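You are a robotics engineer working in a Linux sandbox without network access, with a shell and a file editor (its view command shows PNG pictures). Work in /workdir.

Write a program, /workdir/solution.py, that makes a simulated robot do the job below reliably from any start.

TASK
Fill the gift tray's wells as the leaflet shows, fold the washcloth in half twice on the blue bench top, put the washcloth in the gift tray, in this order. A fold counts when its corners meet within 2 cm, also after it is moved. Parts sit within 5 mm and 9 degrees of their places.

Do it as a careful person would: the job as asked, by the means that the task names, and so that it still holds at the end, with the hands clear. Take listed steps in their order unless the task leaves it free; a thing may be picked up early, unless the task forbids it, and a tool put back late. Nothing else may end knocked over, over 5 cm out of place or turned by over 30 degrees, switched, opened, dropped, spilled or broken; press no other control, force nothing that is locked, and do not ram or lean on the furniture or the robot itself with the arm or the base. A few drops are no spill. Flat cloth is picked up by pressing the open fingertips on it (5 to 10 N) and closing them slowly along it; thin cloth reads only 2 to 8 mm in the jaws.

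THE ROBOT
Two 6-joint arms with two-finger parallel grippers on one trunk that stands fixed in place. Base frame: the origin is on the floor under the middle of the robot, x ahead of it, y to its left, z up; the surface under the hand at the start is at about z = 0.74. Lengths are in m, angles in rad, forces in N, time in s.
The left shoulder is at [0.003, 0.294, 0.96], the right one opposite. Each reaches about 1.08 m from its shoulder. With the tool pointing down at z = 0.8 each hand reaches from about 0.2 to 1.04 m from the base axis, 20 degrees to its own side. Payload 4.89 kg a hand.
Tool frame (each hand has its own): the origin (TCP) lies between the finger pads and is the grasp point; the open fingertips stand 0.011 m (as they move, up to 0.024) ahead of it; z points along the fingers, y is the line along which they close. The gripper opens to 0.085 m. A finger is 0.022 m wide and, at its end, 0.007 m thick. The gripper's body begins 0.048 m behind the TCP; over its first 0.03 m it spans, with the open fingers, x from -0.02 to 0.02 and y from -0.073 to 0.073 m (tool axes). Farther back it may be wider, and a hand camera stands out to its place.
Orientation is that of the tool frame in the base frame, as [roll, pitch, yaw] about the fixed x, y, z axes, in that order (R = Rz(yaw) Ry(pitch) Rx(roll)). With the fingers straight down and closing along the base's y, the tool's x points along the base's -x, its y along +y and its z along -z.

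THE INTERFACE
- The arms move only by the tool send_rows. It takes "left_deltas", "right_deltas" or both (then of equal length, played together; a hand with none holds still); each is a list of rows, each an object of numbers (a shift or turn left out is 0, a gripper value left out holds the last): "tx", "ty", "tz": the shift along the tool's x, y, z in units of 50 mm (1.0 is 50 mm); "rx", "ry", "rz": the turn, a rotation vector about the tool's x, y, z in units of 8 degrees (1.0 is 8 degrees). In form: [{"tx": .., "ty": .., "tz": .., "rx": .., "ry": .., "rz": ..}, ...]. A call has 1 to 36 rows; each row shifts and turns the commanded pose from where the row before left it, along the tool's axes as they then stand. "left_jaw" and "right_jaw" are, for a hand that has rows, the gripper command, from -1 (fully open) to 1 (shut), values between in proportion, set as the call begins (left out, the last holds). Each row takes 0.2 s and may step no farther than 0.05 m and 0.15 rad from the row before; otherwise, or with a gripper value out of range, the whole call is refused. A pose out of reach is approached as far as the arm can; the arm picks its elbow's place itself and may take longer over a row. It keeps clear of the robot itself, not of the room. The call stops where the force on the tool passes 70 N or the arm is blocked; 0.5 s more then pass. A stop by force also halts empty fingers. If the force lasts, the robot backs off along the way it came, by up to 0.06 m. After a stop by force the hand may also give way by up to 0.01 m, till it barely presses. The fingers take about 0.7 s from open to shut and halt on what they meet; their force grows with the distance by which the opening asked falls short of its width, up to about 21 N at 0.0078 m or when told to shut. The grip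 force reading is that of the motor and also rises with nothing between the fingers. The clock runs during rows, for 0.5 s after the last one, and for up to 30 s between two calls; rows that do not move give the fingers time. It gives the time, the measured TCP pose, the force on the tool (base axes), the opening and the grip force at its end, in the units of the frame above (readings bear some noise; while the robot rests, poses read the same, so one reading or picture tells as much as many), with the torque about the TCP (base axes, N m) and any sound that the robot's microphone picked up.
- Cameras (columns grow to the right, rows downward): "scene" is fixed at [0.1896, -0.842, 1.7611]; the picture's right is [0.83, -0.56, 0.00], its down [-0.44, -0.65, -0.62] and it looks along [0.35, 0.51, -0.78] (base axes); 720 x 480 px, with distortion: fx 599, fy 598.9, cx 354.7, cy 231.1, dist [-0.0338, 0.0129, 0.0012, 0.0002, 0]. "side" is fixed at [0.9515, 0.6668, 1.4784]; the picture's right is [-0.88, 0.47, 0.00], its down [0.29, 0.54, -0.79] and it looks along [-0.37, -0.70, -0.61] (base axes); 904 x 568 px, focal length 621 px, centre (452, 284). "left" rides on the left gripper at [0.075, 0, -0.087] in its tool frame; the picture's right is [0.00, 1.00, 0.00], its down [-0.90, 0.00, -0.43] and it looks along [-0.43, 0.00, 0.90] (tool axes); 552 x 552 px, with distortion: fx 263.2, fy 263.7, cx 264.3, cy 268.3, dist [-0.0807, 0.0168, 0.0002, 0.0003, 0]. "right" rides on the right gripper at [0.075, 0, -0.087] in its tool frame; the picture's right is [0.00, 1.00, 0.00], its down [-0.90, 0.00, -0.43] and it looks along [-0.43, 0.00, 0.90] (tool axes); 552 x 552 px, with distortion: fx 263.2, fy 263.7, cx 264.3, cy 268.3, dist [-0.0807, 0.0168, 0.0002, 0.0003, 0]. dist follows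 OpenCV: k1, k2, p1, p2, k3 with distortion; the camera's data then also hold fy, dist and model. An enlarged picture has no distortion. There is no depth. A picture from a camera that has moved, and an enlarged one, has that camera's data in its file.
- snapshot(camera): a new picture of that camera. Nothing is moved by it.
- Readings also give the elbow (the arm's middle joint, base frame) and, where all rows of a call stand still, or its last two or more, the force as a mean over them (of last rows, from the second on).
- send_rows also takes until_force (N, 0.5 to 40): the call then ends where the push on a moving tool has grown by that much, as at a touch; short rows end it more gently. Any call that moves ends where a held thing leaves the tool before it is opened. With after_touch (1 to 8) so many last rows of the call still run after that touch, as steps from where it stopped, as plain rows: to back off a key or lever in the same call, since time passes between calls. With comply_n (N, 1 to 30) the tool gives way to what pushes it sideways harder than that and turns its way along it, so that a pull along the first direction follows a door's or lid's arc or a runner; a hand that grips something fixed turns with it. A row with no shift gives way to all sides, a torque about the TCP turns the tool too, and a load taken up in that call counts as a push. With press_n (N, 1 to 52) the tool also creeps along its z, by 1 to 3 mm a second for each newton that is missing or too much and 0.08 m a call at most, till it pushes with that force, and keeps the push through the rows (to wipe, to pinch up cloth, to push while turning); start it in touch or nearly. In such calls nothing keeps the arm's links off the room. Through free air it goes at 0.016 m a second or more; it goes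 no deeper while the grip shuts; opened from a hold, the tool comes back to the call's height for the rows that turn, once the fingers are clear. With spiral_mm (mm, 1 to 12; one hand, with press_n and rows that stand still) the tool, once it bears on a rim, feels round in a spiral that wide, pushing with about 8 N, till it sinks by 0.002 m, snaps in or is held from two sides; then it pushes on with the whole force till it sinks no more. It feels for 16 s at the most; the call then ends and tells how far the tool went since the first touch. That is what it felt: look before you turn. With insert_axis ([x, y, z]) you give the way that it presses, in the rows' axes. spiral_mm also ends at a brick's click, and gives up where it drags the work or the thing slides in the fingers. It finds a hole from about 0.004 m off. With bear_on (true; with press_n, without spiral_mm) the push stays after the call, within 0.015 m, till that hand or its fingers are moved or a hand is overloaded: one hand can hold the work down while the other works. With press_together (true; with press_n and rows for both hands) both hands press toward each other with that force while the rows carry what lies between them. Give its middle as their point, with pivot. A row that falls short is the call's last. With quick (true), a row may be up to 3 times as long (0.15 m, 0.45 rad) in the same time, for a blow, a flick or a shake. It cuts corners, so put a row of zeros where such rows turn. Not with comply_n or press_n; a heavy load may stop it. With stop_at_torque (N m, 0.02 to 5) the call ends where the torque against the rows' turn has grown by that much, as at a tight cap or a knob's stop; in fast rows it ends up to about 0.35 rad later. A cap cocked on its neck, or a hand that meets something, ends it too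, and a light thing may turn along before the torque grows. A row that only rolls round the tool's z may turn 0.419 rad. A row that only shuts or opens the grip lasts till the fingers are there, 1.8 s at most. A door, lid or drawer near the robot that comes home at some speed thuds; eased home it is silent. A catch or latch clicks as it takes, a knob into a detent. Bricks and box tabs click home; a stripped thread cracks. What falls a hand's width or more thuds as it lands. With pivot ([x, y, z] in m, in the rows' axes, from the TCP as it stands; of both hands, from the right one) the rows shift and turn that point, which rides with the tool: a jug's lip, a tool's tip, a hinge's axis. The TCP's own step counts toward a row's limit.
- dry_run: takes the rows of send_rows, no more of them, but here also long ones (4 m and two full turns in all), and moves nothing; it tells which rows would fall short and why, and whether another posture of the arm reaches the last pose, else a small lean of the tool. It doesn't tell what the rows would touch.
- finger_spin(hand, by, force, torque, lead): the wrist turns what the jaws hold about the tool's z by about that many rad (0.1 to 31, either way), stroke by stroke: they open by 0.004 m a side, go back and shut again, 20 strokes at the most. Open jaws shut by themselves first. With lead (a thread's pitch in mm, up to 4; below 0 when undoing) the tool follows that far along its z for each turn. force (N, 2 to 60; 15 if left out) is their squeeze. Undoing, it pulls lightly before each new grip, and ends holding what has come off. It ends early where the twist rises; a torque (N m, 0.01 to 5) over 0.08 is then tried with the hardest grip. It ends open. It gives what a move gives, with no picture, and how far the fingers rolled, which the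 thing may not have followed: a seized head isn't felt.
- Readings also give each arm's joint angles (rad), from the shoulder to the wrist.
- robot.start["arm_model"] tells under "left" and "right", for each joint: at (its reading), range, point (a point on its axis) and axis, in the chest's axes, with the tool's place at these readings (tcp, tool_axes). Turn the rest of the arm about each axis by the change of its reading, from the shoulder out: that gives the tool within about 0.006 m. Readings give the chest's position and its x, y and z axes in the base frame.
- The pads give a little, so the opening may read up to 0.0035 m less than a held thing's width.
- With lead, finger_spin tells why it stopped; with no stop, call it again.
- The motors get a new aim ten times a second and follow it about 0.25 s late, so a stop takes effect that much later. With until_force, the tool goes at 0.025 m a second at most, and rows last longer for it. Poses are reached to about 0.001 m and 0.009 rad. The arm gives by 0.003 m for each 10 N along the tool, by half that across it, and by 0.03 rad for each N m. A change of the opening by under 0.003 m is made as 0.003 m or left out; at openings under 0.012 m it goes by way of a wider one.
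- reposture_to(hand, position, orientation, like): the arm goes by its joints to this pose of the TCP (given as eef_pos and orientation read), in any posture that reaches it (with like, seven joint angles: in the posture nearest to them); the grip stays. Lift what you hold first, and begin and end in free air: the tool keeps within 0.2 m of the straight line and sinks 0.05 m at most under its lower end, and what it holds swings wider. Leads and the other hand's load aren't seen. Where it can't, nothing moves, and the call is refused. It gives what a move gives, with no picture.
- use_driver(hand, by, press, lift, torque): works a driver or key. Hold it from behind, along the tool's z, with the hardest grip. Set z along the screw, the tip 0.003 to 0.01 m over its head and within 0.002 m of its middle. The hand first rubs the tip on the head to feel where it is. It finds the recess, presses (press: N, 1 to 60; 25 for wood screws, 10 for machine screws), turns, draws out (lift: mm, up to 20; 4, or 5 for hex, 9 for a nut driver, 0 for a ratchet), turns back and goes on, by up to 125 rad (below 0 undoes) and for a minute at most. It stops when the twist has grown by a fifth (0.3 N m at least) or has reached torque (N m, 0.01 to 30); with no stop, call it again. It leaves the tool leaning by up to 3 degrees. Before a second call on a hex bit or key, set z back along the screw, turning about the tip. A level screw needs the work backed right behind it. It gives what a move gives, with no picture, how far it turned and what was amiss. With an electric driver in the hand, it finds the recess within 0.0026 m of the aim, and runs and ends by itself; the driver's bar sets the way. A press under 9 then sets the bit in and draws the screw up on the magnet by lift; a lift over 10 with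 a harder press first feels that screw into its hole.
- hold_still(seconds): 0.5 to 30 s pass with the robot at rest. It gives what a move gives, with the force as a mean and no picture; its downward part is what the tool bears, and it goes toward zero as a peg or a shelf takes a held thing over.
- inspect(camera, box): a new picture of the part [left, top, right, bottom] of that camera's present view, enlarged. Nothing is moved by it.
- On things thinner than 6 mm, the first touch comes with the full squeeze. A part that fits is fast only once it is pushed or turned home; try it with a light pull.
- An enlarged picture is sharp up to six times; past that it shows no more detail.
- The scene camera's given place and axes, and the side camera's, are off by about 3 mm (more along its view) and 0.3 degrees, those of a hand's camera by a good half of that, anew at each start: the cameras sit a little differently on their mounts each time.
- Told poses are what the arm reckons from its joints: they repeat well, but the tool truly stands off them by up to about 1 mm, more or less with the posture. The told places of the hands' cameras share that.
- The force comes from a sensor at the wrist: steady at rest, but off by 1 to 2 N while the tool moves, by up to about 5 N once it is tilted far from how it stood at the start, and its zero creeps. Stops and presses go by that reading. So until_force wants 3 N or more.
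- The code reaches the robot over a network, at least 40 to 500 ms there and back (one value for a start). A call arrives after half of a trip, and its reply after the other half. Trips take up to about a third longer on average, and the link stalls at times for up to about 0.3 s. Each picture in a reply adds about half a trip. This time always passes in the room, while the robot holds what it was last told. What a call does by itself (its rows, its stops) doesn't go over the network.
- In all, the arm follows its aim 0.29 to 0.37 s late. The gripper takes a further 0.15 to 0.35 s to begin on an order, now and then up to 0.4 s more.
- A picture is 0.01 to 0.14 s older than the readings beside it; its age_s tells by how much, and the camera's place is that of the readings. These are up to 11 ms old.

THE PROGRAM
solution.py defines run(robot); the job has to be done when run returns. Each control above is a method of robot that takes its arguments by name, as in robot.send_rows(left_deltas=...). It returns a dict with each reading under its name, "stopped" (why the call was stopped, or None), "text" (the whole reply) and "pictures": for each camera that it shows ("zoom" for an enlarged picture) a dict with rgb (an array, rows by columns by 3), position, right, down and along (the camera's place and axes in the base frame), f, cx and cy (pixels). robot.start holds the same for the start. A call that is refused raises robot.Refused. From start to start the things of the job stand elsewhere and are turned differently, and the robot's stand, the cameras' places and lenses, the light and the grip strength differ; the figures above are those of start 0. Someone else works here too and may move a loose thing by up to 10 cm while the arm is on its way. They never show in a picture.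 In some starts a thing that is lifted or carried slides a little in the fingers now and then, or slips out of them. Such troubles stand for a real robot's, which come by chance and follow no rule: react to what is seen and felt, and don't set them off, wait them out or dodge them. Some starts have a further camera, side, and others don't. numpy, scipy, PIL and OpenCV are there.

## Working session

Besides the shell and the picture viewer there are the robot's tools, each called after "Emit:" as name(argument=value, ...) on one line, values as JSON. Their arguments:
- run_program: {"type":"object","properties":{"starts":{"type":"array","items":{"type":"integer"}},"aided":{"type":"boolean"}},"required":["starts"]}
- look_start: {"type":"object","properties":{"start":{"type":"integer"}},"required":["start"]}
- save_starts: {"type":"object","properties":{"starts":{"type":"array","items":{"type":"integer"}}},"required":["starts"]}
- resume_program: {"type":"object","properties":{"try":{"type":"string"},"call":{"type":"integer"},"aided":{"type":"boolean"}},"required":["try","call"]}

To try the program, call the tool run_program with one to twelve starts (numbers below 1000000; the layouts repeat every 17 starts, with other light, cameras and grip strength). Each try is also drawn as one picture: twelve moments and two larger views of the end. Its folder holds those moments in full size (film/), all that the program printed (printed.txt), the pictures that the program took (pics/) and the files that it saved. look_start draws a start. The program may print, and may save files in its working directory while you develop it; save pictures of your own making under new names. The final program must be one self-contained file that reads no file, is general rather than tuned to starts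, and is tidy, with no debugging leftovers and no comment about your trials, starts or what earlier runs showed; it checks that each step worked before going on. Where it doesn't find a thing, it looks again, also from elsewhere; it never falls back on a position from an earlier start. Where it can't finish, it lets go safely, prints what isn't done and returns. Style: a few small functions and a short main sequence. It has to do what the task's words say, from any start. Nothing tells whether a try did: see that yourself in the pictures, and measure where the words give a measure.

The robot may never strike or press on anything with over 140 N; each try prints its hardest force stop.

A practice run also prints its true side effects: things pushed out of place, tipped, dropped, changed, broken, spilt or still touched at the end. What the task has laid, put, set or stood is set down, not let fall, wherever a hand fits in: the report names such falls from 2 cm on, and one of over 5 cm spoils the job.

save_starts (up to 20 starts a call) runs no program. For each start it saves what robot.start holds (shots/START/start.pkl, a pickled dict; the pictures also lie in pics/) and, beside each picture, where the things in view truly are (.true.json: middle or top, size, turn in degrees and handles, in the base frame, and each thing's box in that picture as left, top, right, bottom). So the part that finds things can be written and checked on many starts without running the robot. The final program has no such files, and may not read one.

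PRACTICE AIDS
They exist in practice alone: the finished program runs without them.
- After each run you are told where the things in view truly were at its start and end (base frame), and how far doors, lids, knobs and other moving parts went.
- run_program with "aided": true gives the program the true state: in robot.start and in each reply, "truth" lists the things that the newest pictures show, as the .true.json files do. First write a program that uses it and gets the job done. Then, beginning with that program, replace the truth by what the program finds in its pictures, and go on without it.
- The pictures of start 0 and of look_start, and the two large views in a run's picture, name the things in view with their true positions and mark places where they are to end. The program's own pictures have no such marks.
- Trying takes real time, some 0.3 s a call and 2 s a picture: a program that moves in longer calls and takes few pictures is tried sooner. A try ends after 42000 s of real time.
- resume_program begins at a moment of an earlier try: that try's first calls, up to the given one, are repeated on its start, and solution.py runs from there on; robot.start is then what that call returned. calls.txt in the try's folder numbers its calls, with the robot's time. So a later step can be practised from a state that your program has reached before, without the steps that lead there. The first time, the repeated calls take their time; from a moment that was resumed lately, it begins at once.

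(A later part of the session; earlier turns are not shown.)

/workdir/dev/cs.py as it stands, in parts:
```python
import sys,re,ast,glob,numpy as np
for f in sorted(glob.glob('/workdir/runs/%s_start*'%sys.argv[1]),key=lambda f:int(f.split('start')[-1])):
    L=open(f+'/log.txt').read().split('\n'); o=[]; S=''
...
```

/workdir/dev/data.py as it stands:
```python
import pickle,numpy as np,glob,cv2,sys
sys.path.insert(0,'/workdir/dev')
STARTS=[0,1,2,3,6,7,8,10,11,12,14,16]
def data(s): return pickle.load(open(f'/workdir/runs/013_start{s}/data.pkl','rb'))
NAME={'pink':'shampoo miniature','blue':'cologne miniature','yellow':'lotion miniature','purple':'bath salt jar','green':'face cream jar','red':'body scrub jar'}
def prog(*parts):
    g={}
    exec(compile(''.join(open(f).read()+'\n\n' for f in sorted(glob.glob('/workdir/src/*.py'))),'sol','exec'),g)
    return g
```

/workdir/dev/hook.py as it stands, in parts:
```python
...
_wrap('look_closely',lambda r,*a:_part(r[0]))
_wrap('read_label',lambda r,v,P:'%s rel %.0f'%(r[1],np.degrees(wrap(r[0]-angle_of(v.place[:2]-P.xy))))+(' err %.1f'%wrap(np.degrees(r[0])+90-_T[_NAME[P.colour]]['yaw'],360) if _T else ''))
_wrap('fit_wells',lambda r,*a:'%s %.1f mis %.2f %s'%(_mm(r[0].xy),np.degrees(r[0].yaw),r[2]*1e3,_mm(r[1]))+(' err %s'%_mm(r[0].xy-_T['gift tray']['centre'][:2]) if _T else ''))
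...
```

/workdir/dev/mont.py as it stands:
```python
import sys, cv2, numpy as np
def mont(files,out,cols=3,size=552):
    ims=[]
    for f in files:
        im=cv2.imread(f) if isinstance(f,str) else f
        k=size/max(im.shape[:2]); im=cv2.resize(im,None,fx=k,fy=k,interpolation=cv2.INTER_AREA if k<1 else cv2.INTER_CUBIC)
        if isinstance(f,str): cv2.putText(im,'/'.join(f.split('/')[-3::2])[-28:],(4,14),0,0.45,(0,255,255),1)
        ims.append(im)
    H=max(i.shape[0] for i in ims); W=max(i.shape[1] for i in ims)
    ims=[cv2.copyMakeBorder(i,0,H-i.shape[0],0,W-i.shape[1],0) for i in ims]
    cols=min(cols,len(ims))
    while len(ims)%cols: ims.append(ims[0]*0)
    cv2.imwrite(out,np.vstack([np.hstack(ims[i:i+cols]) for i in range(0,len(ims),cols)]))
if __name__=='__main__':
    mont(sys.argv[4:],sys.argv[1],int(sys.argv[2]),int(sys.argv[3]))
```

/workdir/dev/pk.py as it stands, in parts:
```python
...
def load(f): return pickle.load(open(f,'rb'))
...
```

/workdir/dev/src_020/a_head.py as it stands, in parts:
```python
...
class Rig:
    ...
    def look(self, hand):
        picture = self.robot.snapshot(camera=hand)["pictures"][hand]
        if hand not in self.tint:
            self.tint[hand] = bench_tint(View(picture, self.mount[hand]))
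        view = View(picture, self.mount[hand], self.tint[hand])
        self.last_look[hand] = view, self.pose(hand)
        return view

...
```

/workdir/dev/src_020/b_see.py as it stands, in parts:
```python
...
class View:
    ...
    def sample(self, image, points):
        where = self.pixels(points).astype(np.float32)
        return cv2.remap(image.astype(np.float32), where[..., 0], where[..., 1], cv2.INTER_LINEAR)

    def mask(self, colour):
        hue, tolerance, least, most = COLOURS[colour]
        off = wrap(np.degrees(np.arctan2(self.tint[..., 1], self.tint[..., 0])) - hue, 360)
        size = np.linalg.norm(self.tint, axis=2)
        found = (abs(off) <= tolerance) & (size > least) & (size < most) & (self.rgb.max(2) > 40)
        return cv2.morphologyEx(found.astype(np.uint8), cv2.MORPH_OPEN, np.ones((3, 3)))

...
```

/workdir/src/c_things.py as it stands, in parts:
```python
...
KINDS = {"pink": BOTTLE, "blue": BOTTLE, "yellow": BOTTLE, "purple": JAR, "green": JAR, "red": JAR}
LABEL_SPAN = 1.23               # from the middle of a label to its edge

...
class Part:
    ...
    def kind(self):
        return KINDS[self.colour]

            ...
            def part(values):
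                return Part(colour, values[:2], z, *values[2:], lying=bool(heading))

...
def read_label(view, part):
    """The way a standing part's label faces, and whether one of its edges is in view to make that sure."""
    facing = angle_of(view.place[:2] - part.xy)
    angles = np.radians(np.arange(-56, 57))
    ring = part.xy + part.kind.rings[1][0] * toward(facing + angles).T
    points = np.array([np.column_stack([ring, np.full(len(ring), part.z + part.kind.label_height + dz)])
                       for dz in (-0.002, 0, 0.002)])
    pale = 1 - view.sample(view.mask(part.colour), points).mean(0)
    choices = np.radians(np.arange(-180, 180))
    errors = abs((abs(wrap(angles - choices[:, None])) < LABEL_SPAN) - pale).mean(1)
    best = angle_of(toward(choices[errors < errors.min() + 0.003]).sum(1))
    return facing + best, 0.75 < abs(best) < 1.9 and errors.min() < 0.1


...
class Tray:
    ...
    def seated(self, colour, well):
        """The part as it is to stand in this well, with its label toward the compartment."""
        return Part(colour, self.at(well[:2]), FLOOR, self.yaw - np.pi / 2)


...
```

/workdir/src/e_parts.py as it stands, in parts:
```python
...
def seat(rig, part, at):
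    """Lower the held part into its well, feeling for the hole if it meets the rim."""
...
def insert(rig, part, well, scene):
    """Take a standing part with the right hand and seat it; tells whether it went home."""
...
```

```bash
cd /workdir; grep -a '^>' runs/021_start2007/log.txt | sed -n 4,12p | cut -c1-200;  grep -a '^>' runs/021_start2007/log.txt | grep -a "survey\|take\|insert" | sed -n 14,70p | sed "s/'blue'.*//; s/survey tray.*parts//" | cut -c1-120; for s in 2006 2011 2019 2009 2020; do echo == $s; grep -a '^> \(insert\|sits\)' runs/021_start$s/log.txt | grep -a False; done
```

```text
> survey tray [781.8, -504.1] 260.0 parts {'pink': [709.0, 175.0], 'blue': [691.0, 347.0], 'yellow': [585.0, 58.0], 'purple': [657.0, 98.0], 'green': [539.0, 151.0], 'red': [903.0, 224.0]}
> look_closely pink [708.7, 178.1] z0.740  err [-0.3, 0.1] tilt 0
> read_label False rel -180 err 31.1
> look_closely pink [708.7, 177.6] z0.740  err [-0.3, -0.4] tilt 0
> read_label False rel -109 err -1.0
> look_closely pink [708.0, 178.0] z0.740  err [-1.0, -0.0] tilt 0
> read_label True rel 78 err -0.3
> plan_carry ('right', [0.708, 0.178, 0.795, 0.873, 0.0, 0.0], [0.912, -0.467, 0.8, -2.683, 0.0, 0.0])
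> take True right pink [0.708, 0.178, 0.795, 0.873, 0.0, 0.0]
>  {'pink': [770.0, 89.0, 'LY-2.4'], 
> take False left pink [0.771, 0.09, 0.767, -2.39, 0.0, -0.0]
>  {'pink': [772.0, 89.0, 'LY4.0'], 
> take True left pink [0.772, 0.09, 0.767, 3.999, 0.0, -0.0]
>  {'pink': [672.0, 210.0, 'LY-2.4'], 
> take True left pink [0.66, 0.201, 0.769, -2.401, 0.554, 0.506]
>  {'pink': [779.0, 83.0, 'LY4.7'], 
> take False left pink [0.78, 0.066, 0.769, 4.768, -0.041, 0.749]
>  {'pink': [783.0, 67.0, 'LY4.7'], 
> take True left pink [0.783, 0.046, 0.769, 4.684, 0.021, 0.75]
>  {'pink': [671.0, 208.0], 
> take True right pink [0.671, 0.21, 0.795, 1.222, 0.0, 0.0]
> insert True pink pos [0.3, 0.1] z 0.745 yaw 2 tilt 0
>  {
> take True left blue [0.691, 0.35, 0.795, 0.175, 0.0, 0.0]
>  {
> take True left blue [0.802, 0.084, 0.767, 5.765, 0.0, 0.0]
>  {
> take True left blue [0.671, 0.21, 0.767, -2.402, 0.0, -0.0]
>  {
> take True left blue [0.77, 0.091, 0.767, -2.401, 0.0, -0.0]
>  {
> take False left blue [0.668, 0.212, 0.767, -2.402, 0.0, -0.0]
>  {
> take True left blue [0.663, 0.196, 0.769, -2.389, 0.547, 0.513]
>  {
> take False right blue [0.78, 0.124, 0.795, 0.873, 0.0, 0.0]
> insert False blue pos [-667.3, -195.5] z 0.733 yaw -126 tilt 90
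>  {
> take True left blue [0.824, 0.164, 0.767, 0.775, 0.0, 0.0]
>  {
> take True left blue [0.669, 0.211, 0.767, -2.393, 0.0, -0.0]
>  {
> take True left blue [0.77, 0.089, 0.767, -2.394, 0.0, -0.0]
>  {
> take True left blue [0.671, 0.207, 0.767, -2.395, 0.0, -0.0]
>  {
> take True left blue [0.77, 0.091, 0.767, -2.393, 0.0, -0.0]
>  {
> take True left blue [0.67, 0.209, 0.767, -2.398, 0.0, -0.0]
>  {
> take True left blue [0.77, 0.09, 0.767, -2.403, 0.0, -0.0]
>  {
> take True left blue [0.669, 0.21, 0.767, -2.404, 0.0, -0.0]
>  {
> take True left blue [0.771, 0.09, 0.767, -2.395, 0.0, -0.0]
>  {
> take False left blue [0.67, 0.21, 0.767, -2.399, 0.0, -0.0]
>  {
> take True left blue [0.658, 0.202, 0.769, -2.404, 0.555, 0.505]
>  {
> take True right blue [0.779, 0.125, 0.795, 0.349, 0.0, 0.0]
> insert False blue pos [2.2, -1.3] z 0.745 yaw 5 tilt 0
>  {'yellow': [585.0, 59.0], 'purple': [658.0, 99.0], 'green': [539.0, 151.0], 'red': [903.0, 224.0]}
== 2006
> sits_right False
> insert False blue pos [1.1, 1.6] z 0.745 yaw -1 tilt 0
== 2011
> insert False blue pos [171.1, -269.9] z 0.740 yaw -110 tilt 1
> insert False blue pos [153.7, -213.5] z 0.735 yaw -163 tilt 90
> sits_right False
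> insert False blue pos [-1.1, 1.5] z 0.745 yaw 6 tilt 0
> sits_right False
> insert False blue pos [-0.8, 0.6] z 0.745 yaw 0 tilt 0
> sits_right False
> insert False blue pos [0.1, 1.2] z 0.745 yaw -1 tilt 0
== 2019
> insert False pink pos [-69.7, -642.0] z 0.734 yaw 71 tilt 85
> sits_right False
> insert False blue pos [-0.7, 0.3] z 0.745 yaw 6 tilt 0
> insert False blue pos [-93.8, -697.6] z 0.733 yaw 115 tilt 90
> sits_right False
> insert False blue pos [0.5, 1.1] z 0.745 yaw -4 tilt 0
> insert False red pos [-19.8, -770.9] z 0.740 yaw 94 tilt 0
== 2009
> insert False yellow pos [299.3, 399.3] z 0.744 yaw 10 tilt 0
> insert False green pos [342.0, 439.5] z 0.740 yaw -56 tilt 0
== 2020
```

View /workdir/runs/021_start2007/film.png

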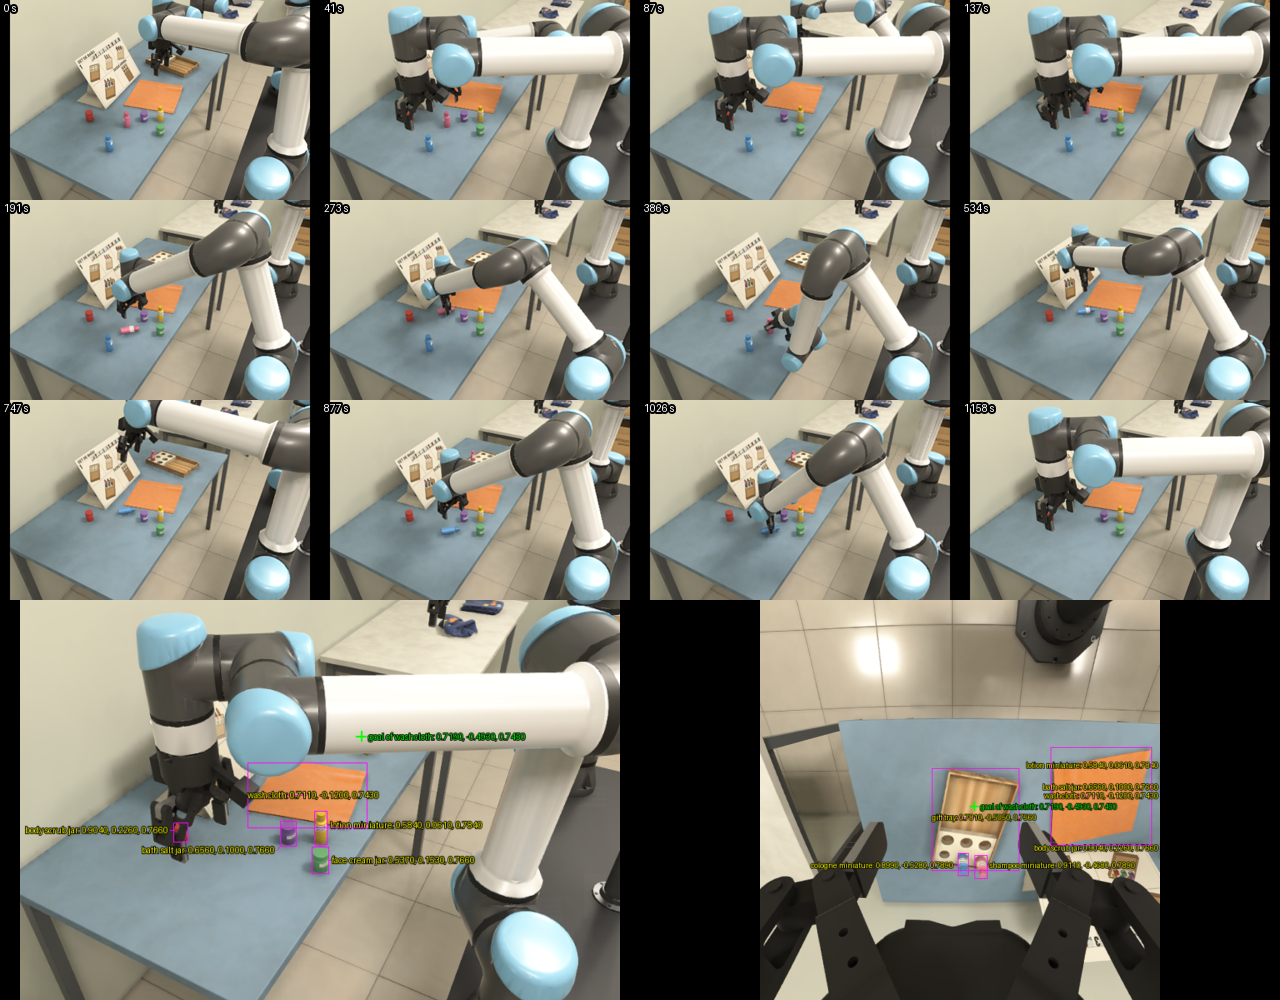

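```bash
cd /workdir; cat > dev/zs.py <<'E'
"""zoom samples with truth from a hooked aided run"""
import re,ast,glob,numpy as np,sys
sys.path.insert(0,'/workdir/dev')
from data import *; from pj import pic
def samples(run,g):
    out=[]
    for d in sorted(glob.glob('/workdir/runs/%s_start*'%run)):
        L=open(d+'/log.txt').read().split('\n'); Z=sorted(glob.glob(d+'/pics/*_zoom.png'),key=lambda f:int(f.split('/')[-1].split('_')[0]))
        first={h:sorted(glob.glob(d+'/pics/*_%s.png'%h),key=lambda f:int(f.split('/')[-1].split('_')[0]))[1] for h in ('left','right')}
        tint={h:g['bench_tint'](g['View'](pic(f),np.zeros(6))) for h,f in first.items()}
        mount=None; k=-1; hand='right'; tray=None
        for i,l in enumerate(L):
            if l.startswith('> fit_wells'):
                m=re.match(r'> fit_wells (\[.*?\]) (\S+) mis \S+ (\[.*?\])(?: err (\[.*\]))?',l)
                if mount is None: mount=np.array(ast.literal_eval(m[3]))/1e3
                tray=g['Tray'](np.array(ast.literal_eval(m[1]))/1e3,np.radians(float(m[2])))
            m=re.match(r'  \d+ \d+ \S*look_closely \d+ l (\[.*?\]).* r (\[.*?\])',l)
            if m: hand='left' if ast.literal_eval(m[1])[2]<1.0 else 'right'
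            if re.match(r'  \d+ inspect',l):
                k+=1
                if k>=len(Z): break
                if l.endswith('look_closely'):
                    m=re.match(r'> look_closely (\w+) (\[.*?\]) z(\S+) (LYING \S+)? err (\[.*?\]) tilt (\d+)',L[i+1])
                    if not m: continue
                    s=dict(f=Z[k],hand=hand,kind='bench',colour=m[1],xy=(np.array(ast.literal_eval(m[2]))-ast.literal_eval(m[5]))/1e3,z=float(m[3]),lying=int(m[6])>45,yaw=None)
                    s['mount']=mount if hand=='right' else np.zeros(6); s['tint']=tint[hand]
                    r=re.match(r'> read_label \w+ rel (\S+) err (\S+)',L[i+2])
                    if r:
                        v=g['View'](pic(Z[k]),s['mount']); s['yaw']=g['angle_of'](v.place[:2]-s['xy'])+np.radians(float(r[1])-float(r[2]))
                    out.append(s)
                if l.endswith('sits_right'):
                    r=next((re.match(r'> insert \w+ (\w+) pos (\[.*?\]) z (\S+) yaw (\S+)',x) for x in L[i:i+5] if x.startswith('> insert')),None)
                    if not r: continue
                    goal=tray.seated(r[1],g['WELLS'][list(g['KINDS']).index(r[1])])
                    out.append(dict(f=Z[k],hand='right',kind='well',colour=r[1],xy=goal.xy,z=0.745,lying=False,yaw=goal.yaw+np.radians(float(r[4])),goal=goal,mount=mount,tint=tint['right']))
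    return out
def view(s,g): return g['View'](pic(s['f']),s['mount'],s['tint'])
E
cat > dev/t20.py <<'E'
from zs import *
import pickle,cv2
from mont import mont
g=prog(); S=samples('021',g); pickle.dump([{k:v for k,v in s.items() if k!='goal'} for s in S],open('/tmp/S.pkl','wb')); print(len(S))
ims=[]
for f in ('2015/pics/048','2016/pics/094','2022/pics/114'):
    s=next(s for s in S if f in s['f']); v=view(s,g)
    b=v.tint@g['toward'](np.radians(147))
    ims+=[v.rgb[...,::-1].copy(),cv2.applyColorMap(np.clip(b*200+128,0,255).astype(np.uint8),cv2.COLORMAP_JET),np.dstack([v.mask('blue')*255]*3)]
mont(ims,'/tmp/m.png',3,330)
import collections
R=collections.defaultdict(list)
for s in S:
    if s['yaw'] is None or s['lying']: continue
    v=view(s,g); P=g['Part'](s['colour'],s['xy'],s['z']); facing=g['angle_of'](v.place[:2]-P.xy); a=np.radians(np.arange(-56,57))
    ring=P.xy+P.kind.rings[1][0]*g['toward'](facing+a).T; pts=np.column_stack([ring,np.full(len(ring),P.z+P.kind.label_height)])[None]
    t=v.sample(v.tint,pts)[0]; d=abs(g['wrap'](facing+a-s['yaw']))-1.23
    R[s['colour'],'label']+=list(t[d<-0.2]); R[s['colour'],'body']+=list(t[d>0.2])
for k in sorted(R):
    t=np.array(R[k]); print(k,len(t),np.round(np.percentile(t,[1,10,50,90,99],axis=0).T,2).tolist())
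E
cd dev; python3 t20.py
```

```text
513
('blue', 'body') 11864 [[-0.34, -0.31, -0.09, -0.01, 0.07], [-0.03, 0.09, 0.16, 0.21, 0.23]]
('blue', 'label') 11757 [[0.13, 0.15, 0.18, 0.21, 0.22], [-0.21, -0.17, -0.14, -0.13, -0.12]]
('green', 'body') 1829 [[-0.34, -0.32, -0.28, 0.03, 0.09], [-0.43, -0.4, -0.37, -0.32, -0.28]]
('green', 'label') 1261 [[-0.12, 0.11, 0.17, 0.21, 0.3], [-0.47, -0.28, -0.14, -0.12, -0.1]]
('pink', 'body') 2592 [[0.39, 0.5, 0.62, 0.69, 0.84], [-0.12, -0.06, 0.11, 0.14, 0.15]]
('pink', 'label') 1454 [[0.11, 0.14, 0.18, 0.24, 0.38], [-0.26, -0.19, -0.15, -0.12, -0.11]]
('purple', 'body') 1731 [[0.19, 0.27, 0.32, 0.37, 0.41], [-0.09, 0.01, 0.28, 0.37, 0.39]]
('purple', 'label') 890 [[0.11, 0.14, 0.18, 0.23, 0.39], [-0.25, -0.19, -0.13, -0.09, 0.22]]
('red', 'body') 1855 [[0.39, 0.48, 0.72, 0.9, 0.94], [-0.29, -0.27, -0.1, -0.06, -0.04]]
('red', 'label') 1030 [[0.11, 0.13, 0.16, 0.21, 0.35], [-0.26, -0.22, -0.12, -0.1, -0.09]]
('yellow', 'body') 1668 [[0.26, 0.28, 0.3, 0.34, 0.38], [-1.08, -1.03, -0.82, -0.65, -0.51]]
('yellow', 'label') 718 [[0.14, 0.15, 0.18, 0.23, 0.32], [-0.23, -0.19, -0.15, -0.13, -0.11]]
```

View /tmp/m.png

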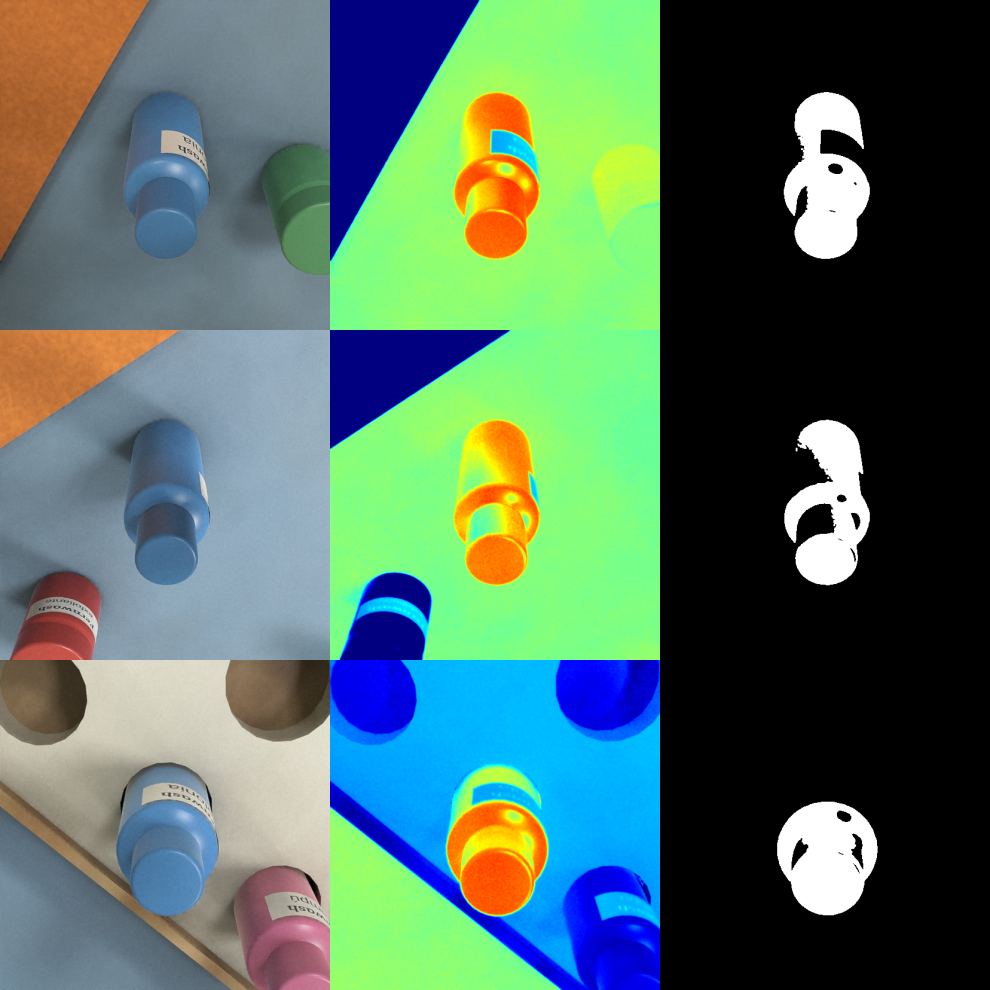

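```bash
cd /workdir; cp -r src dev/src_021; python3 - <<'E'
import re
s=open('src/c_things.py').read()
s=s.replace("    pale = 1 - view.sample(view.mask(part.colour), points).mean(0)\n","    pale = (np.linalg.norm(view.sample(view.tint, points) - PAPER, axis=2) < 0.13).mean(0)\n")
s=s.replace("LABEL_SPAN = 1.23 ","PAPER = (0.18, -0.145)          # the tint of the labels\nLABEL_SPAN = 1.23 ")
open('src/c_things.py','w').write(s)
E
cat > dev/t21.py <<'E'
from zs import *
import pickle,collections
from multiprocessing import Pool
g=prog(); S=pickle.load(open('/tmp/S.pkl','rb'))
exec(open(sys.argv[1]).read(),g) if len(sys.argv)>1 else None
def one(s):
    v=view(s,g); lv=[0.74,0.745,0.767] if s['z']==0.745 else [s['z']]
    P=g['find_part'](v,s['colour'],lambda xy:lv)
    if P is None: return None
    lab=g['read_label'](v,P) if s['yaw'] is not None and not P.lying else None
    return P.xy-s['xy'],P.z==s['z'],P.lying==s['lying'],lab and (np.degrees(g['wrap'](lab[0]-s['yaw'])),lab[1],np.degrees(g['wrap'](s['yaw']-g['angle_of'](v.place[:2]-P.xy))))
with Pool(8) as p: R=p.map(one,S)
G=collections.defaultdict(list)
for s,r in zip(S,R): G[s['kind'],s['colour'],s['hand']].append((s,r))
for k in sorted(G):
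    rs=[r for s,r in G[k] if r]; e=[np.linalg.norm(r[0])*1e3 for r in rs]; L=[r[3] for r in rs if r[3]]; sure=[abs(l[0]) for l in L if l[1]]
    print(k,len(G[k]),'none',len(G[k])-len(rs),'z',sum(not r[1] for r in rs),'ly',sum(not r[2] for r in rs),'err %.1f %.1f'%(np.median(e),max(e)) if e else '','sure %d/%d should %d max %.1f'%(len(sure),len(L),sum(47<abs(l[2])<105 for l in L),max(sure+[0])))
for s,r in zip(S,R):
    if not r or not r[1] or not r[2] or r[3] and (r[3][1] and abs(r[3][0])>5 or not r[3][1] and 47<abs(r[3][2])<105):
        if '2022' not in s['f'] and '2015' not in s['f']: print(s['f'][-24:],s['kind'],s['colour'],r and (np.round(r[0]*1e3,1),r[1:3],r[3] and np.round(r[3],1)))
E
cd dev; nproc; time python3 t21.py
```

```text
2
('bench', 'blue', 'left') 28 none 0 z 0 ly 0 err 0.7 2.9 sure 0/0 should 0 max 0.0
('bench', 'blue', 'right') 248 none 0 z 0 ly 0 err 1.0 1.9 sure 195/223 should 194 max 2.2
('bench', 'green', 'left') 7 none 0 z 0 ly 0 err 2.1 3.0 sure 0/0 should 0 max 0.0
('bench', 'green', 'right') 23 none 0 z 0 ly 0 err 0.7 1.3 sure 9/23 should 10 max 2.3
('bench', 'pink', 'left') 17 none 0 z 0 ly 0 err 1.0 2.8 sure 0/0 should 0 max 0.0
('bench', 'pink', 'right') 33 none 0 z 0 ly 0 err 0.6 7.2 sure 15/29 should 15 max 3.0
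('bench', 'purple', 'left') 6 none 0 z 0 ly 0 err 2.1 2.9 sure 0/0 should 0 max 0.0
('bench', 'purple', 'right') 19 none 0 z 0 ly 0 err 0.6 1.1 sure 9/18 should 9 max 4.2
('bench', 'red', 'left') 4 none 0 z 0 ly 0 err 2.3 2.4 sure 0/0 should 0 max 0.0
('bench', 'red', 'right') 21 none 0 z 0 ly 0 err 0.4 1.1 sure 10/21 should 10 max 2.7
('bench', 'yellow', 'left') 7 none 0 z 0 ly 0 err 1.3 2.7 sure 0/0 should 0 max 0.0
('bench', 'yellow', 'right') 16 none 0 z 0 ly 0 err 0.6 1.9 sure 9/16 should 9 max 2.9
('well', 'blue', 'right') 35 none 26 z 0 ly 0 err 1.4 2.1 sure 2/9 should 2 max 0.8
('well', 'green', 'right') 9 none 0 z 0 ly 0 err 0.9 2.3 sure 0/9 should 3 max 0.0
('well', 'pink', 'right') 13 none 1 z 0 ly 0 err 1.5 2.8 sure 4/12 should 3 max 1.1
('well', 'purple', 'right') 9 none 0 z 0 ly 0 err 1.5 3.6 sure 0/9 should 3 max 0.0
('well', 'red', 'right') 9 none 0 z 0 ly 0 err 0.8 1.6 sure 0/9 should 2 max 0.0
('well', 'yellow', 'right') 9 none 0 z 0 ly 0 err 0.6 0.7 sure 3/9 should 3 max 2.3
rt2006/pics/110_zoom.png well blue None
rt2007/pics/045_zoom.png well pink None
rt2007/pics/533_zoom.png well blue None
rt2008/pics/266_zoom.png well red (array([-0.9,  1.1]), (True, True), array([127.7,   0. ,  52.3]))
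rt2009/pics/294_zoom.png well green (array([-0.3,  2.3]), (True, True), array([130.6,   0. ,  49.4]))
rt2011/pics/160_zoom.png well blue None
rt2011/pics/201_zoom.png well blue None
rt2011/pics/242_zoom.png well blue None
rt2011/pics/375_zoom.png well purple (array([-3.5,  0.4]), (True, True), array([-125.7,    0. ,  -54.3]))
rt2011/pics/417_zoom.png well green (array([0.6, 0.2]), (True, True), array([ -0.6,   0. , -50.9]))
rt2011/pics/457_zoom.png well red (array([ 0.8, -0.2]), (True, True), array([ -1.2,   0. , -53.3]))
rt2012/pics/202_zoom.png well purple (array([0.6, 0.8]), (True, True), array([129.,   0.,  51.]))
rt2019/pics/152_zoom.png well blue None
rt2019/pics/224_zoom.png well blue None
rt2019/pics/312_zoom.png well purple (array([-0.8, -1.8]), (True, True), array([130.1,   0. ,  49.9]))
rt2019/pics/319_zoom.png bench green (array([ 0.1, -0.5]), (True, True), array([  -4.8,    0. , -104.2]))
rt2020/pics/242_zoom.png well green (array([0.6, 0.6]), (True, True), array([-125.5,    0. ,  -54.5]))
real	0m45.472s
user	1m28.900s
sys	0m0.565s
```

```bash
cd /workdir; cat > dev/ws.py <<'E'
import sys,re,glob
for f in sorted(glob.glob('/workdir/runs/%s_start*'%sys.argv[1]),key=lambda f:int(f.split('start')[-1])):
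    L=open(f+'/log.txt').read().split('\n'); o=[]; lab=None; z=None; sp=''
    for l in L:
        m=re.match(r'> read_label True rel \S+ err (\S+)',l)
        if m and not sits: lab=m[1]
        if 'inspect' in l: sits='sits_right' in l
        m=re.match(r'> take (\w+)',l)
        if m and m[1]=='False': o.append('takeX')
        m=re.match(r'  \d+ \d+ \S*seat(/lower)? \d+ r \[\S+ \S+ (\S+)\] g(\S+).*STOP',l)
        if m: z=m[2]; sp='' if m[1] else 'sp'
        m=re.match(r'> insert (\w+) (\w+) pos \[(\S+), (\S+)\] z (\S+) yaw (\S+) tilt (\S+)',l)
        if m:
            o.append('%s%s:%s(l%s z%s%s)'%(m[2][0:2],'' if m[1]=='True' else 'X',m[6] if abs(float(m[3]))<9 else 'out',lab,z and z[2:5],sp)); z=None; sp=''
        if l.startswith(('Stopped','Traceback')): o.append(l[:60])
    print(f.split('start')[-1],' '.join(o[:16]))
E
python3 dev/ws.py 021; grep -a -A22 "take True right blue" runs/021_start2020/log.txt | cut -c1-150
```

```text
2006 pi:0(l-0.1 z8) blX:-1(l0.5 z800) bl:-1(l1.2 z799) ye:0(l0.7 z800) pu:-1(l0.7 z794) gr:-2(l1.7 z794) re:0(l-0.8 z794)
2007 piX:2(l-0.3 z804) takeX piX:out(l-0.1 zNone) takeX takeX pi:2(l-0.4 z802) takeX takeX blX:out(l0.7 zNone) takeX blX:5(l0.5 z800) Stopped: can't find the blue part. Not done: fill the wells,
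2008 pi:0(l-0.1 z799) bl:0(l0.1 z800) ye:0(l0.5 z799) pu:0(l-0.8 z794) gr:1(l-1.1 z794) re:0(l0.6 z794) Stopped: the washcloth's folds have shifted. Not done: put i
2009 pi:2(l-0.4 z800) bl:8(l-0.6 z800) takeX yeX:out(l1.0 zNone) ye:-1(l1.3 z800) pu:-1(l0.4 z793) grX:out(l1.0 z813) gr:4(l1.2 z794) re:-1(l0.8 z794)
2011 pi:6(l-1.1 z803) takeX blX:out(l-0.7 zNone) takeX blX:out(l-0.5 zNone) blX:6(l0.8 z799) blX:0(l0.9 z800) blX:-1(l0.8 z8sp) bl:-1(l1.3 z800) takeX ye:-4(l-0.5 z799) pu:-4(l0.6 z815) gr:-2(l-1.4 z794) re:1(l-0.6 z794) Stopped: the washcloth's folds have shifted. Not done: put i
2012 pi:0(l-0.2 z800) bl:0(l-0.4 z800) ye:1(l-0.0 z800) pu:-1(l1.2 z794) grX:out(l1.2 zNone) gr:1(l-1.0 z794) re:2(l-1.7 z793)
2013 pi:1(l-0.7 z800) bl:-1(l0.4 z8) ye:1(l-0.9 z8) pu:4(l-3.3 z793) gr:0(l0.3 z794) re:1(l-0.9 z794) Stopped: the washcloth lies crooked. Not done: fold the wash
2015 pi:0(l0.6 z799) blX:out(l0.6 zNone) blX:out(l0.6 zNone) blX:out(l0.6 zNone) blX:out(l0.6 zNone) blX:out(l0.6 zNone) blX:out(l0.6 zNone) blX:out(l0.6 zNone) blX:out(l0.6 zNone) blX:out(l0.6 zNone) blX:out(l0.6 zNone) blX:out(l0.6 zNone) blX:out(l0.6 zNone) blX:out(l0.6 zNone) blX:out(l0.6 zNone) blX:out(l0.6 zNone)
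2016 pi:-1(l1.3 z800) bl:158(l-157.8 z8) ye:1(l-1.8 z799) pu:0(l0.1 z793) gr:-1(l1.5 z794) re:-1(l0.9 z793) Stopped: the washcloth's folds have shifted. Not done: put i
2019 piX:out(l0.4 zNone) pi:1(l-0.6 z800) blX:6(l0.3 z800) takeX blX:out(l0.9 zNone) blX:-4(l0.5 z800) bl:-2(l1.7 z8) ye:-5(l0.4 z800) pu:-2(l2.0 z794) gr:7(l-3.7 z797) reX:out(l-2.1 zNone) re:2(l-1.9 z797)
2020 pi:-1(l0.1 z799) bl:-7(l0.7 z800) ye:-4(l0.1 z801) pu:0(l-0.1 z794) gr:-5(l0.9 z793) re:-1(l0.8 z794) Stopped: the washcloth's folds have shifted. Not done: put i
2022 pi:0(l0.4 z800sp) blX:0(l0.0 z800) blX:-1(l0.3 z800) blX:0(l-0.7 z799) blX:0(l-0.6 z799) blX:1(l-1.0 z800) blX:-1(l-0.6 z799) blX:0(l-0.6 z800) blX:1(l-0.7 z800) blX:0(l-0.6 z799) blX:0(l-0.9 z799) blX:0(l0.2 z800) blX:0(l-0.3 z8) blX:0(l-0.9 z799) blX:0(l-0.1 z800) blX:0(l-0.7 z799)
> take True right blue [0.67, -0.209, 0.795, 1.745, -0.0, 0.0]
  78 145 fill_wells/insert/aim_at_well 12 l [0.5204, 0.5601, 1.1503] g48.1 F[1, 1, 0] r [0.7495, -0.4875, 0.9144] g31.5 F[0, 0, -1] 
  79 inspect fill_wells/insert/aim_at_well
> fit_wells [760.3, -402.9] 142.9 mis 0.20 [] err [0.3, 0.1]
  80 146 fill_wells/insert/seat/lower 3 r [0.6869, -0.4994, 0.9146] g31.5 F[0, 0, 0] 
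  81 148 fill_wells/insert/seat/lower 2 r [0.6875, -0.5004, 0.8803] g31.5 F[0, 1, 0] 
  82 150 fill_wells/insert/seat/lower 3 r [0.6868, -0.4998, 0.8287] g31.5 F[0, 0, 0] 
  83 154 fill_wells/insert/seat/lower 27 r [0.6868, -0.4998, 0.8007] g31.5 F[0, 0, 2] STOP stopped in row 17 (right hand): the force on the tool chang
  84 156 fill_wells/insert/seat 1 r [0.6868, -0.4998, 0.8007] g40.5 F[0, 0, 1] 
  85 157 fill_wells/insert/seat 4 r [0.6867, -0.4994, 0.9151] g40.5 F[0, 0, 0] 
  86 159 fill_wells/insert/sits_right 1 r [0.6868, -0.4993, 0.915] g85.1 F[0, 0, -1] 
  87 inspect fill_wells/insert/sits_right
> read_label False rel 0 err 145.1
> sits_right True
> insert True blue pos [-0.1, -0.1] z 0.745 yaw -7 tilt 0
  88 161 fill_wells/survey 8 l [0.5995, 0.2696, 1.2001] g84.9 F[0, 1, 0] r [0.5996, -0.38, 1.1999] g85.1 F[0, 0, 1] 
  89 snapshot fill_wells/survey
  90 snapshot fill_wells/survey
> survey tray [762.2, -401.5] 143.1 parts {'yellow': [955.0, 146.0], 'purple': [783.0, 179.0], 'green': [621.0, 162.0], 'red': [644.0, 260.0]}
> plan_carry ('left', [0.955, 0.146, 0.795, 6.109, 0.148, -0.026], [0.67, -0.21, 0.795, -0.524, 0.13, -0.075])
  91 165 fill_wells/relay/look_closely 11 l [0.9262, 0.155, 0.881] g84.9 F[0, 0, 0] r [0.5202, -0.5608, 1.15] g85.1 F[0, 0, 0] 
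  92 inspect fill_wells/relay/look_closely
> look_closely yellow [956.4, 147.1] z0.740  err [-0.6, 0.1] tilt 0
```

```bash
cd /workdir; for s in 2009 2016 2012; do echo == $s; grep -a -A1 "carry_to_tray" runs/021_start$s/log.txt | grep -av "^--\|snapshot" | sed 's/put_in_tray\/carry_to_tray//; s/l \[0.5[12].*r \[/r [/' | paste - - | cut -c1-200 | sed 's/  */ /g' | tail -18; done; sed -n '/^def let_go/,/^def swing/p;/^def lay_in/,$p' dev/src_020/f_cloth.py | head -90
```

```text
== 2009
 334 696 /pinch/touch_down 10 r [0.6515, -0.0825, 0.9143] g70.3 F[1, -1, 0] 	 cloth [[619, -124, 764], [620, -134, 743], [622, -139, 752], [619, -137, 758]] 0.768 S 15
 335 698 /pinch/touch_down 5 r [0.654, -0.0815, 0.7829] g70.3 F[0, 0, 0] 	 cloth [[619, -125, 764], [621, -134, 743], [622, -139, 752], [619, -137, 758]] 0.768 S 14
> lies_as_measured True	 337 701 /pinch/touch_down 5 r [0.6541, -0.0798, 0.7707] g70.7 F[0, -2, 7] 
 cloth [[621, -124, 759], [621, -134, 743], [623, -137, 749], [621, -136, 754]] 0.767 S 13	 338 703 /pinch 2 r [0.6549, -0.08, 0.7724] g53.2 F[1, -2, 10] 
 cloth [[622, -112, 758], [622, -120, 742], [624, -124, 748], [621, -122, 754]] 0.778 S 12	 339 705 /pinch 2 r [0.6549, -0.0792, 0.7749] g35.7 F[0, 0, 11] 
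 cloth [[623, -108, 758], [623, -114, 742], [624, -118, 748], [622, -117, 753]] 0.781 S 10	 340 707 /pinch 2 r [0.6549, -0.0797, 0.7764] g21.3 F[1, -1, 10] 
 cloth [[624, -106, 757], [622, -112, 742], [624, -116, 747], [622, -114, 753]] 0.783 S 10	 341 709 /pinch 2 r [0.655, -0.079, 0.7767] g15.6 F[1, 0, 9] 
 cloth [[624, -103, 755], [621, -110, 742], [622, -114, 747], [622, -111, 752]] 0.786 S 11	 342 712 11 r [0.651, -0.0413, 0.9848] g14.8 F[1, -1, -1] 
 cloth [[618, -64, 959], [613, -46, 919], [612, -60, 932], [613, -67, 943]] 0.995 S 21	 343 715 12 r [0.8261, -0.4077, 0.9878] g13.7 F[0, 0, -1] 
 cloth [[783, -403, 969], [784, -390, 923], [777, -397, 938], [776, -402, 951]] 0.994 S 14	 344 719 16 r [0.7828, -0.4428, 0.8131] g13.7 F[1, 0, 0] 
 cloth [[738, -440, 802], [748, -420, 751], [729, -436, 767], [727, -441, 784]] 0.819 S 30	 345 721 6 r [0.777, -0.4517, 0.7904] g13.3 F[0, -1, 4] 
 cloth [[739, -443, 767], [762, -409, 748], [728, -443, 749], [731, -444, 755]] 0.796 S 48	 346 723 4 r [0.7766, -0.4516, 0.7894] g13.3 F[0, -2, 6] 
 cloth [[739, -443, 766], [762, -409, 748], [728, -443, 749], [730, -444, 754]] 0.795 S 48	 347 724 /let_go 2 r [0.7756, -0.4513, 0.7866] g30.0 F[0, -1, 4] 
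 cloth [[730, -445, 762], [765, -406, 749], [719, -456, 748], [722, -452, 754]] 0.79 S 68	 348 726 /let_go 2 r [0.7763, -0.4514, 0.7829] g47.9 F[0, -1, 4] 
 cloth [[724, -449, 762], [773, -400, 748], [713, -465, 750], [716, -457, 756]] 0.782 S 88	 349 728 /let_go 2 r [0.7762, -0.4515, 0.7791] g67.3 F[1, -1, 3] 
 cloth [[726, -446, 761], [781, -394, 749], [714, -462, 750], [716, -455, 755]] 0.78 S 95	 350 729 /let_go 2 r [0.7764, -0.4515, 0.7737] g85.1 F[0, -1, 2] 
 cloth [[733, -434, 762], [788, -388, 748], [721, -450, 749], [723, -444, 754]] 0.78 S 91	 351 731 /let_go 5 r [0.7768, -0.4514, 0.9143] g85.1 F[1, -1, -1] 
 cloth [[731, -435, 761], [788, -388, 749], [719, -452, 749], [721, -446, 754]] 0.78 S 94	
== 2016
 271 538 /pinch/touch_down 11 r [0.498, -0.0195, 0.9131] g70.5 F[0, 0, 0] 	 cloth [[465, -65, 764], [463, -71, 743], [466, -78, 752], [462, -77, 759]] 0.768 S 13
 272 540 /pinch/touch_down 5 r [0.4969, -0.0196, 0.7831] g70.5 F[0, 0, 0] 	 cloth [[464, -65, 763], [463, -71, 743], [466, -77, 752], [462, -77, 758]] 0.768 S 12
> lies_as_measured True	 274 543 /pinch/touch_down 5 r [0.4975, -0.0184, 0.7723] g70.8 F[-1, -1, 5] 
 cloth [[467, -65, 760], [464, -70, 742], [467, -76, 749], [464, -76, 756]] 0.768 S 11	 275 545 /pinch 2 r [0.4979, -0.0185, 0.7744] g52.5 F[1, -1, 10] 
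 cloth [[469, -57, 759], [465, -59, 742], [467, -65, 749], [464, -65, 756]] 0.777 S 9	 276 547 /pinch 2 r [0.4979, -0.0182, 0.7765] g33.9 F[1, -1, 10] 
 cloth [[469, -48, 758], [465, -50, 742], [467, -56, 749], [464, -56, 755]] 0.783 S 9	 277 549 /pinch 2 r [0.4983, -0.0179, 0.7771] g20.0 F[1, 0, 10] 
 cloth [[471, -44, 757], [464, -43, 742], [466, -50, 748], [464, -50, 754]] 0.785 S 9	 278 551 /pinch 2 r [0.4983, -0.0178, 0.777] g16.5 F[0, 0, 11] 
 cloth [[472, -43, 757], [464, -42, 742], [466, -48, 748], [464, -49, 754]] 0.785 S 10	 279 554 11 r [0.4963, 0.0206, 0.9864] g16.5 F[0, 0, -1] 
 cloth [[468, -5, 962], [459, 5, 929], [461, -5, 939], [458, -8, 945]] 0.995 S 13	 280 558 14 r [0.5168, -0.4669, 0.988] g15.7 F[0, 0, 0] 
 cloth [[539, -501, 970], [540, -511, 936], [546, -510, 946], [546, -512, 953]] 0.998 S 13	 281 562 16 r [0.5733, -0.4737, 0.8125] g15.7 F[-1, 0, 0] 
 cloth [[600, -507, 801], [604, -518, 759], [611, -518, 776], [612, -518, 786]] 0.822 S 16	 282 564 6 r [0.586, -0.4757, 0.792] g15.1 F[1, 1, 6] 
 cloth [[602, -510, 769], [615, -508, 748], [613, -517, 755], [613, -518, 761]] 0.8 S 14	 283 566 4 r [0.5858, -0.4757, 0.7918] g15.1 F[1, 1, 7] 
 cloth [[601, -510, 769], [615, -508, 748], [612, -517, 755], [613, -518, 761]] 0.8 S 14	 284 568 /let_go 2 r [0.5849, -0.4756, 0.7892] g30.4 F[0, 0, 3] 
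 cloth [[607, -511, 770], [618, -508, 748], [616, -518, 756], [618, -518, 761]] 0.797 S 13	 285 570 /let_go 2 r [0.5844, -0.4755, 0.7849] g48.4 F[-1, 0, 3] 
 cloth [[615, -512, 767], [624, -506, 747], [623, -517, 753], [625, -518, 760]] 0.795 S 12	 286 571 /let_go 2 r [0.5848, -0.4759, 0.7808] g67.3 F[-1, 1, 2] 
 cloth [[626, -512, 766], [632, -503, 747], [634, -516, 752], [637, -516, 759]] 0.791 S 14	 287 573 /let_go 2 r [0.5847, -0.4759, 0.7751] g85.3 F[0, 0, 1] 
 cloth [[624, -513, 767], [629, -502, 747], [632, -515, 753], [634, -516, 758]] 0.793 S 15	 288 575 /let_go 5 r [0.5843, -0.4755, 0.9144] g85.3 F[0, 0, 0] 
 cloth [[630, -514, 769], [632, -502, 747], [637, -515, 753], [640, -516, 758]] 0.799 S 16	
== 2012
 284 538 /pinch/touch_down 9 r [0.6623, -0.134, 0.9154] g70.0 F[0, 0, 0] 	 cloth [[630, -179, 765], [627, -184, 743], [629, -189, 752], [628, -190, 758]] 0.768 S 11
 285 541 /pinch/touch_down 5 r [0.6619, -0.1327, 0.7821] g70.0 F[0, 0, 0] 	 cloth [[630, -179, 762], [627, -184, 743], [629, -189, 751], [628, -190, 757]] 0.768 S 11
> lies_as_measured True	 287 543 /pinch/touch_down 5 r [0.6619, -0.1317, 0.7706] g70.7 F[-1, -1, 7] 
 cloth [[633, -180, 759], [628, -184, 743], [629, -188, 748], [629, -189, 754]] 0.767 S 10	 288 544 /pinch 2 r [0.663, -0.1317, 0.7724] g53.6 F[0, -2, 11] 
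 cloth [[634, -170, 758], [629, -173, 742], [630, -177, 747], [630, -178, 753]] 0.777 S 9	 289 546 /pinch 2 r [0.6633, -0.1319, 0.775] g36.4 F[0, -1, 11] 
 cloth [[635, -165, 757], [629, -167, 742], [631, -171, 747], [631, -172, 753]] 0.781 S 8	 290 548 /pinch 2 r [0.6632, -0.1316, 0.7759] g20.9 F[1, -1, 10] 
 cloth [[639, -159, 757], [629, -159, 742], [631, -164, 747], [632, -166, 753]] 0.783 S 10	 291 550 /pinch 2 r [0.6632, -0.1316, 0.7761] g17.6 F[1, 0, 11] 
 cloth [[639, -158, 757], [629, -159, 742], [631, -163, 747], [633, -165, 753]] 0.784 S 10	 292 552 11 r [0.6599, -0.0924, 0.9863] g17.3 F[0, 0, 0] 
 cloth [[634, -120, 962], [621, -110, 930], [624, -120, 940], [625, -124, 945]] 0.994 S 16	 293 558 18 r [0.7987, -0.5681, 0.9879] g16.4 F[1, 0, 0] 
 cloth [[838, -578, 971], [845, -590, 934], [850, -584, 947], [851, -582, 954]] 0.997 S 14	 294 562 16 r [0.8471, -0.5418, 0.8128] g16.0 F[0, 0, 0] 
 cloth [[889, -549, 802], [899, -560, 759], [905, -554, 776], [906, -551, 787]] 0.822 S 17	 295 564 6 r [0.8574, -0.5343, 0.7902] g15.7 F[0, 0, 4] 
 cloth [[892, -550, 766], [904, -546, 748], [904, -551, 753], [905, -549, 758]] 0.798 S 13	 296 566 4 r [0.8581, -0.5344, 0.7891] g15.7 F[-1, 1, 6] 
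 cloth [[892, -550, 766], [905, -546, 748], [905, -551, 753], [906, -549, 758]] 0.797 S 14	 297 568 /let_go 2 r [0.8573, -0.5342, 0.7859] g30.1 F[-1, 0, 4] 
 cloth [[897, -546, 766], [906, -545, 748], [908, -548, 754], [911, -545, 760]] 0.794 S 14	 298 569 /let_go 2 r [0.8578, -0.5347, 0.7818] g48.8 F[-1, 0, 3] 
 cloth [[905, -542, 766], [911, -540, 748], [915, -544, 754], [917, -540, 760]] 0.79 S 12	 299 571 /let_go 2 r [0.8578, -0.5347, 0.7775] g66.8 F[-1, 0, 3] 
 cloth [[913, -537, 767], [920, -535, 748], [923, -538, 754], [926, -535, 761]] 0.782 S 13	 300 572 /let_go 2 r [0.8578, -0.5346, 0.7725] g84.8 F[0, 0, 2] 
 cloth [[919, -534, 766], [925, -530, 748], [929, -533, 755], [930, -529, 761]] 0.781 S 12	 301 574 /let_go 5 r [0.858, -0.5349, 0.9139] g84.8 F[0, 0, 0] 
 cloth [[920, -538, 769], [926, -528, 748], [931, -533, 754], [932, -531, 761]] 0.782 S 14	
def let_go(rig, hands, gap, force=7):
    """Open step by step while pressing, which spreads a pinch out again."""
    for opening in np.linspace(gap, 0.03, int(gap / 0.02))[::-1]:
        rig.grip(hands, opening, still=2, press_n=force)
    rig.rise(hands, CARRY)


def pinch(rig, cloth, places, gap, force, least):
    """Gather the cloth between the fingers; tells whether each hand holds at least this much."""
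    if not touch_down(rig, cloth, places, gap, force):
        return False
    for opening in np.linspace(gap, 0, int(gap / 0.018) + 2)[1:]:
        rig.grip(places, opening, still=2, press_n=force)
    if all(rig.gap(hand) > least for hand in places):
        return True
    let_go(rig, places, gap)
    return False


def swing_over(rig, ends, height, gap):
def lay_in_tray(rig, cloth, tray):
    """Pinch all four layers at the open edge, let the rest hang, and lay it down from its far end."""
    gap, lat = P["G"], P["lat"]
    inset = P["fl"] + gap / 2
    hanging = 0.14 - inset - (gap - 0.016) / 2
    for force in (P["F"], 13, 16):
        depth, width = cloth.half
        spot, back = cloth.at(lat - depth, inset - width), toward(cloth.yaw + np.pi / 2)
        if pinch(rig, cloth, {"right": tip_pose(spot, 0.76, cloth.yaw, P["tilt"] * back)}, gap, force, 0.0155):
            break
        cloth = measure_cloth(rig, cloth.xy)
    else:
        raise Trouble("can't pinch all layers of the washcloth")
    rig.go("right", *(pose(spot + share * hanging * back, 0.78 + z, cloth.yaw)
                      for share, z in ((0.2, 0.6 * hanging), (0.6, hanging), (0.7, 0.2))), step=0.025)

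    def laying(yaw):
        back = toward(yaw + np.pi / 2)
        end = tray.at(COMPARTMENT) + turned((lat - depth, inset - 0.066), yaw)
        return [tip_pose(end + share * hanging * back, FLOOR + z, yaw, -lean * back) for share, z, lean in (
            (1.1, 0.21, 0.25), (1.1, hanging + 0.02, 0.25), (0.6, 0.55 * hanging + 0.02, 0.5),
            (0.2, 0.053, 0.5), (0, 0.048, 0.5), (0, 0.03, 0.4), (0, 0.02, 0))]

    path = max((laying(tray.yaw + turn) for turn in (-np.pi / 2, np.pi / 2)),
               key=lambda path: min(min(spare_reach("right", at), 0.01) - 0.003 * abs(wrap(at[3])) for at in path))
    rig.go("right", leaned_to_reach("right", path[0]), step=0.035)
    rig.go("right", *path[1:5], step=0.015)
    rig.go("right", *path[5:], step=0.008)
    rig.grip(["right"], None, still=4, press_n=7)
    let_go(rig, ["right"], P["to"], P["of"])
    return measure_cloth(rig, tray.at(COMPARTMENT))
```

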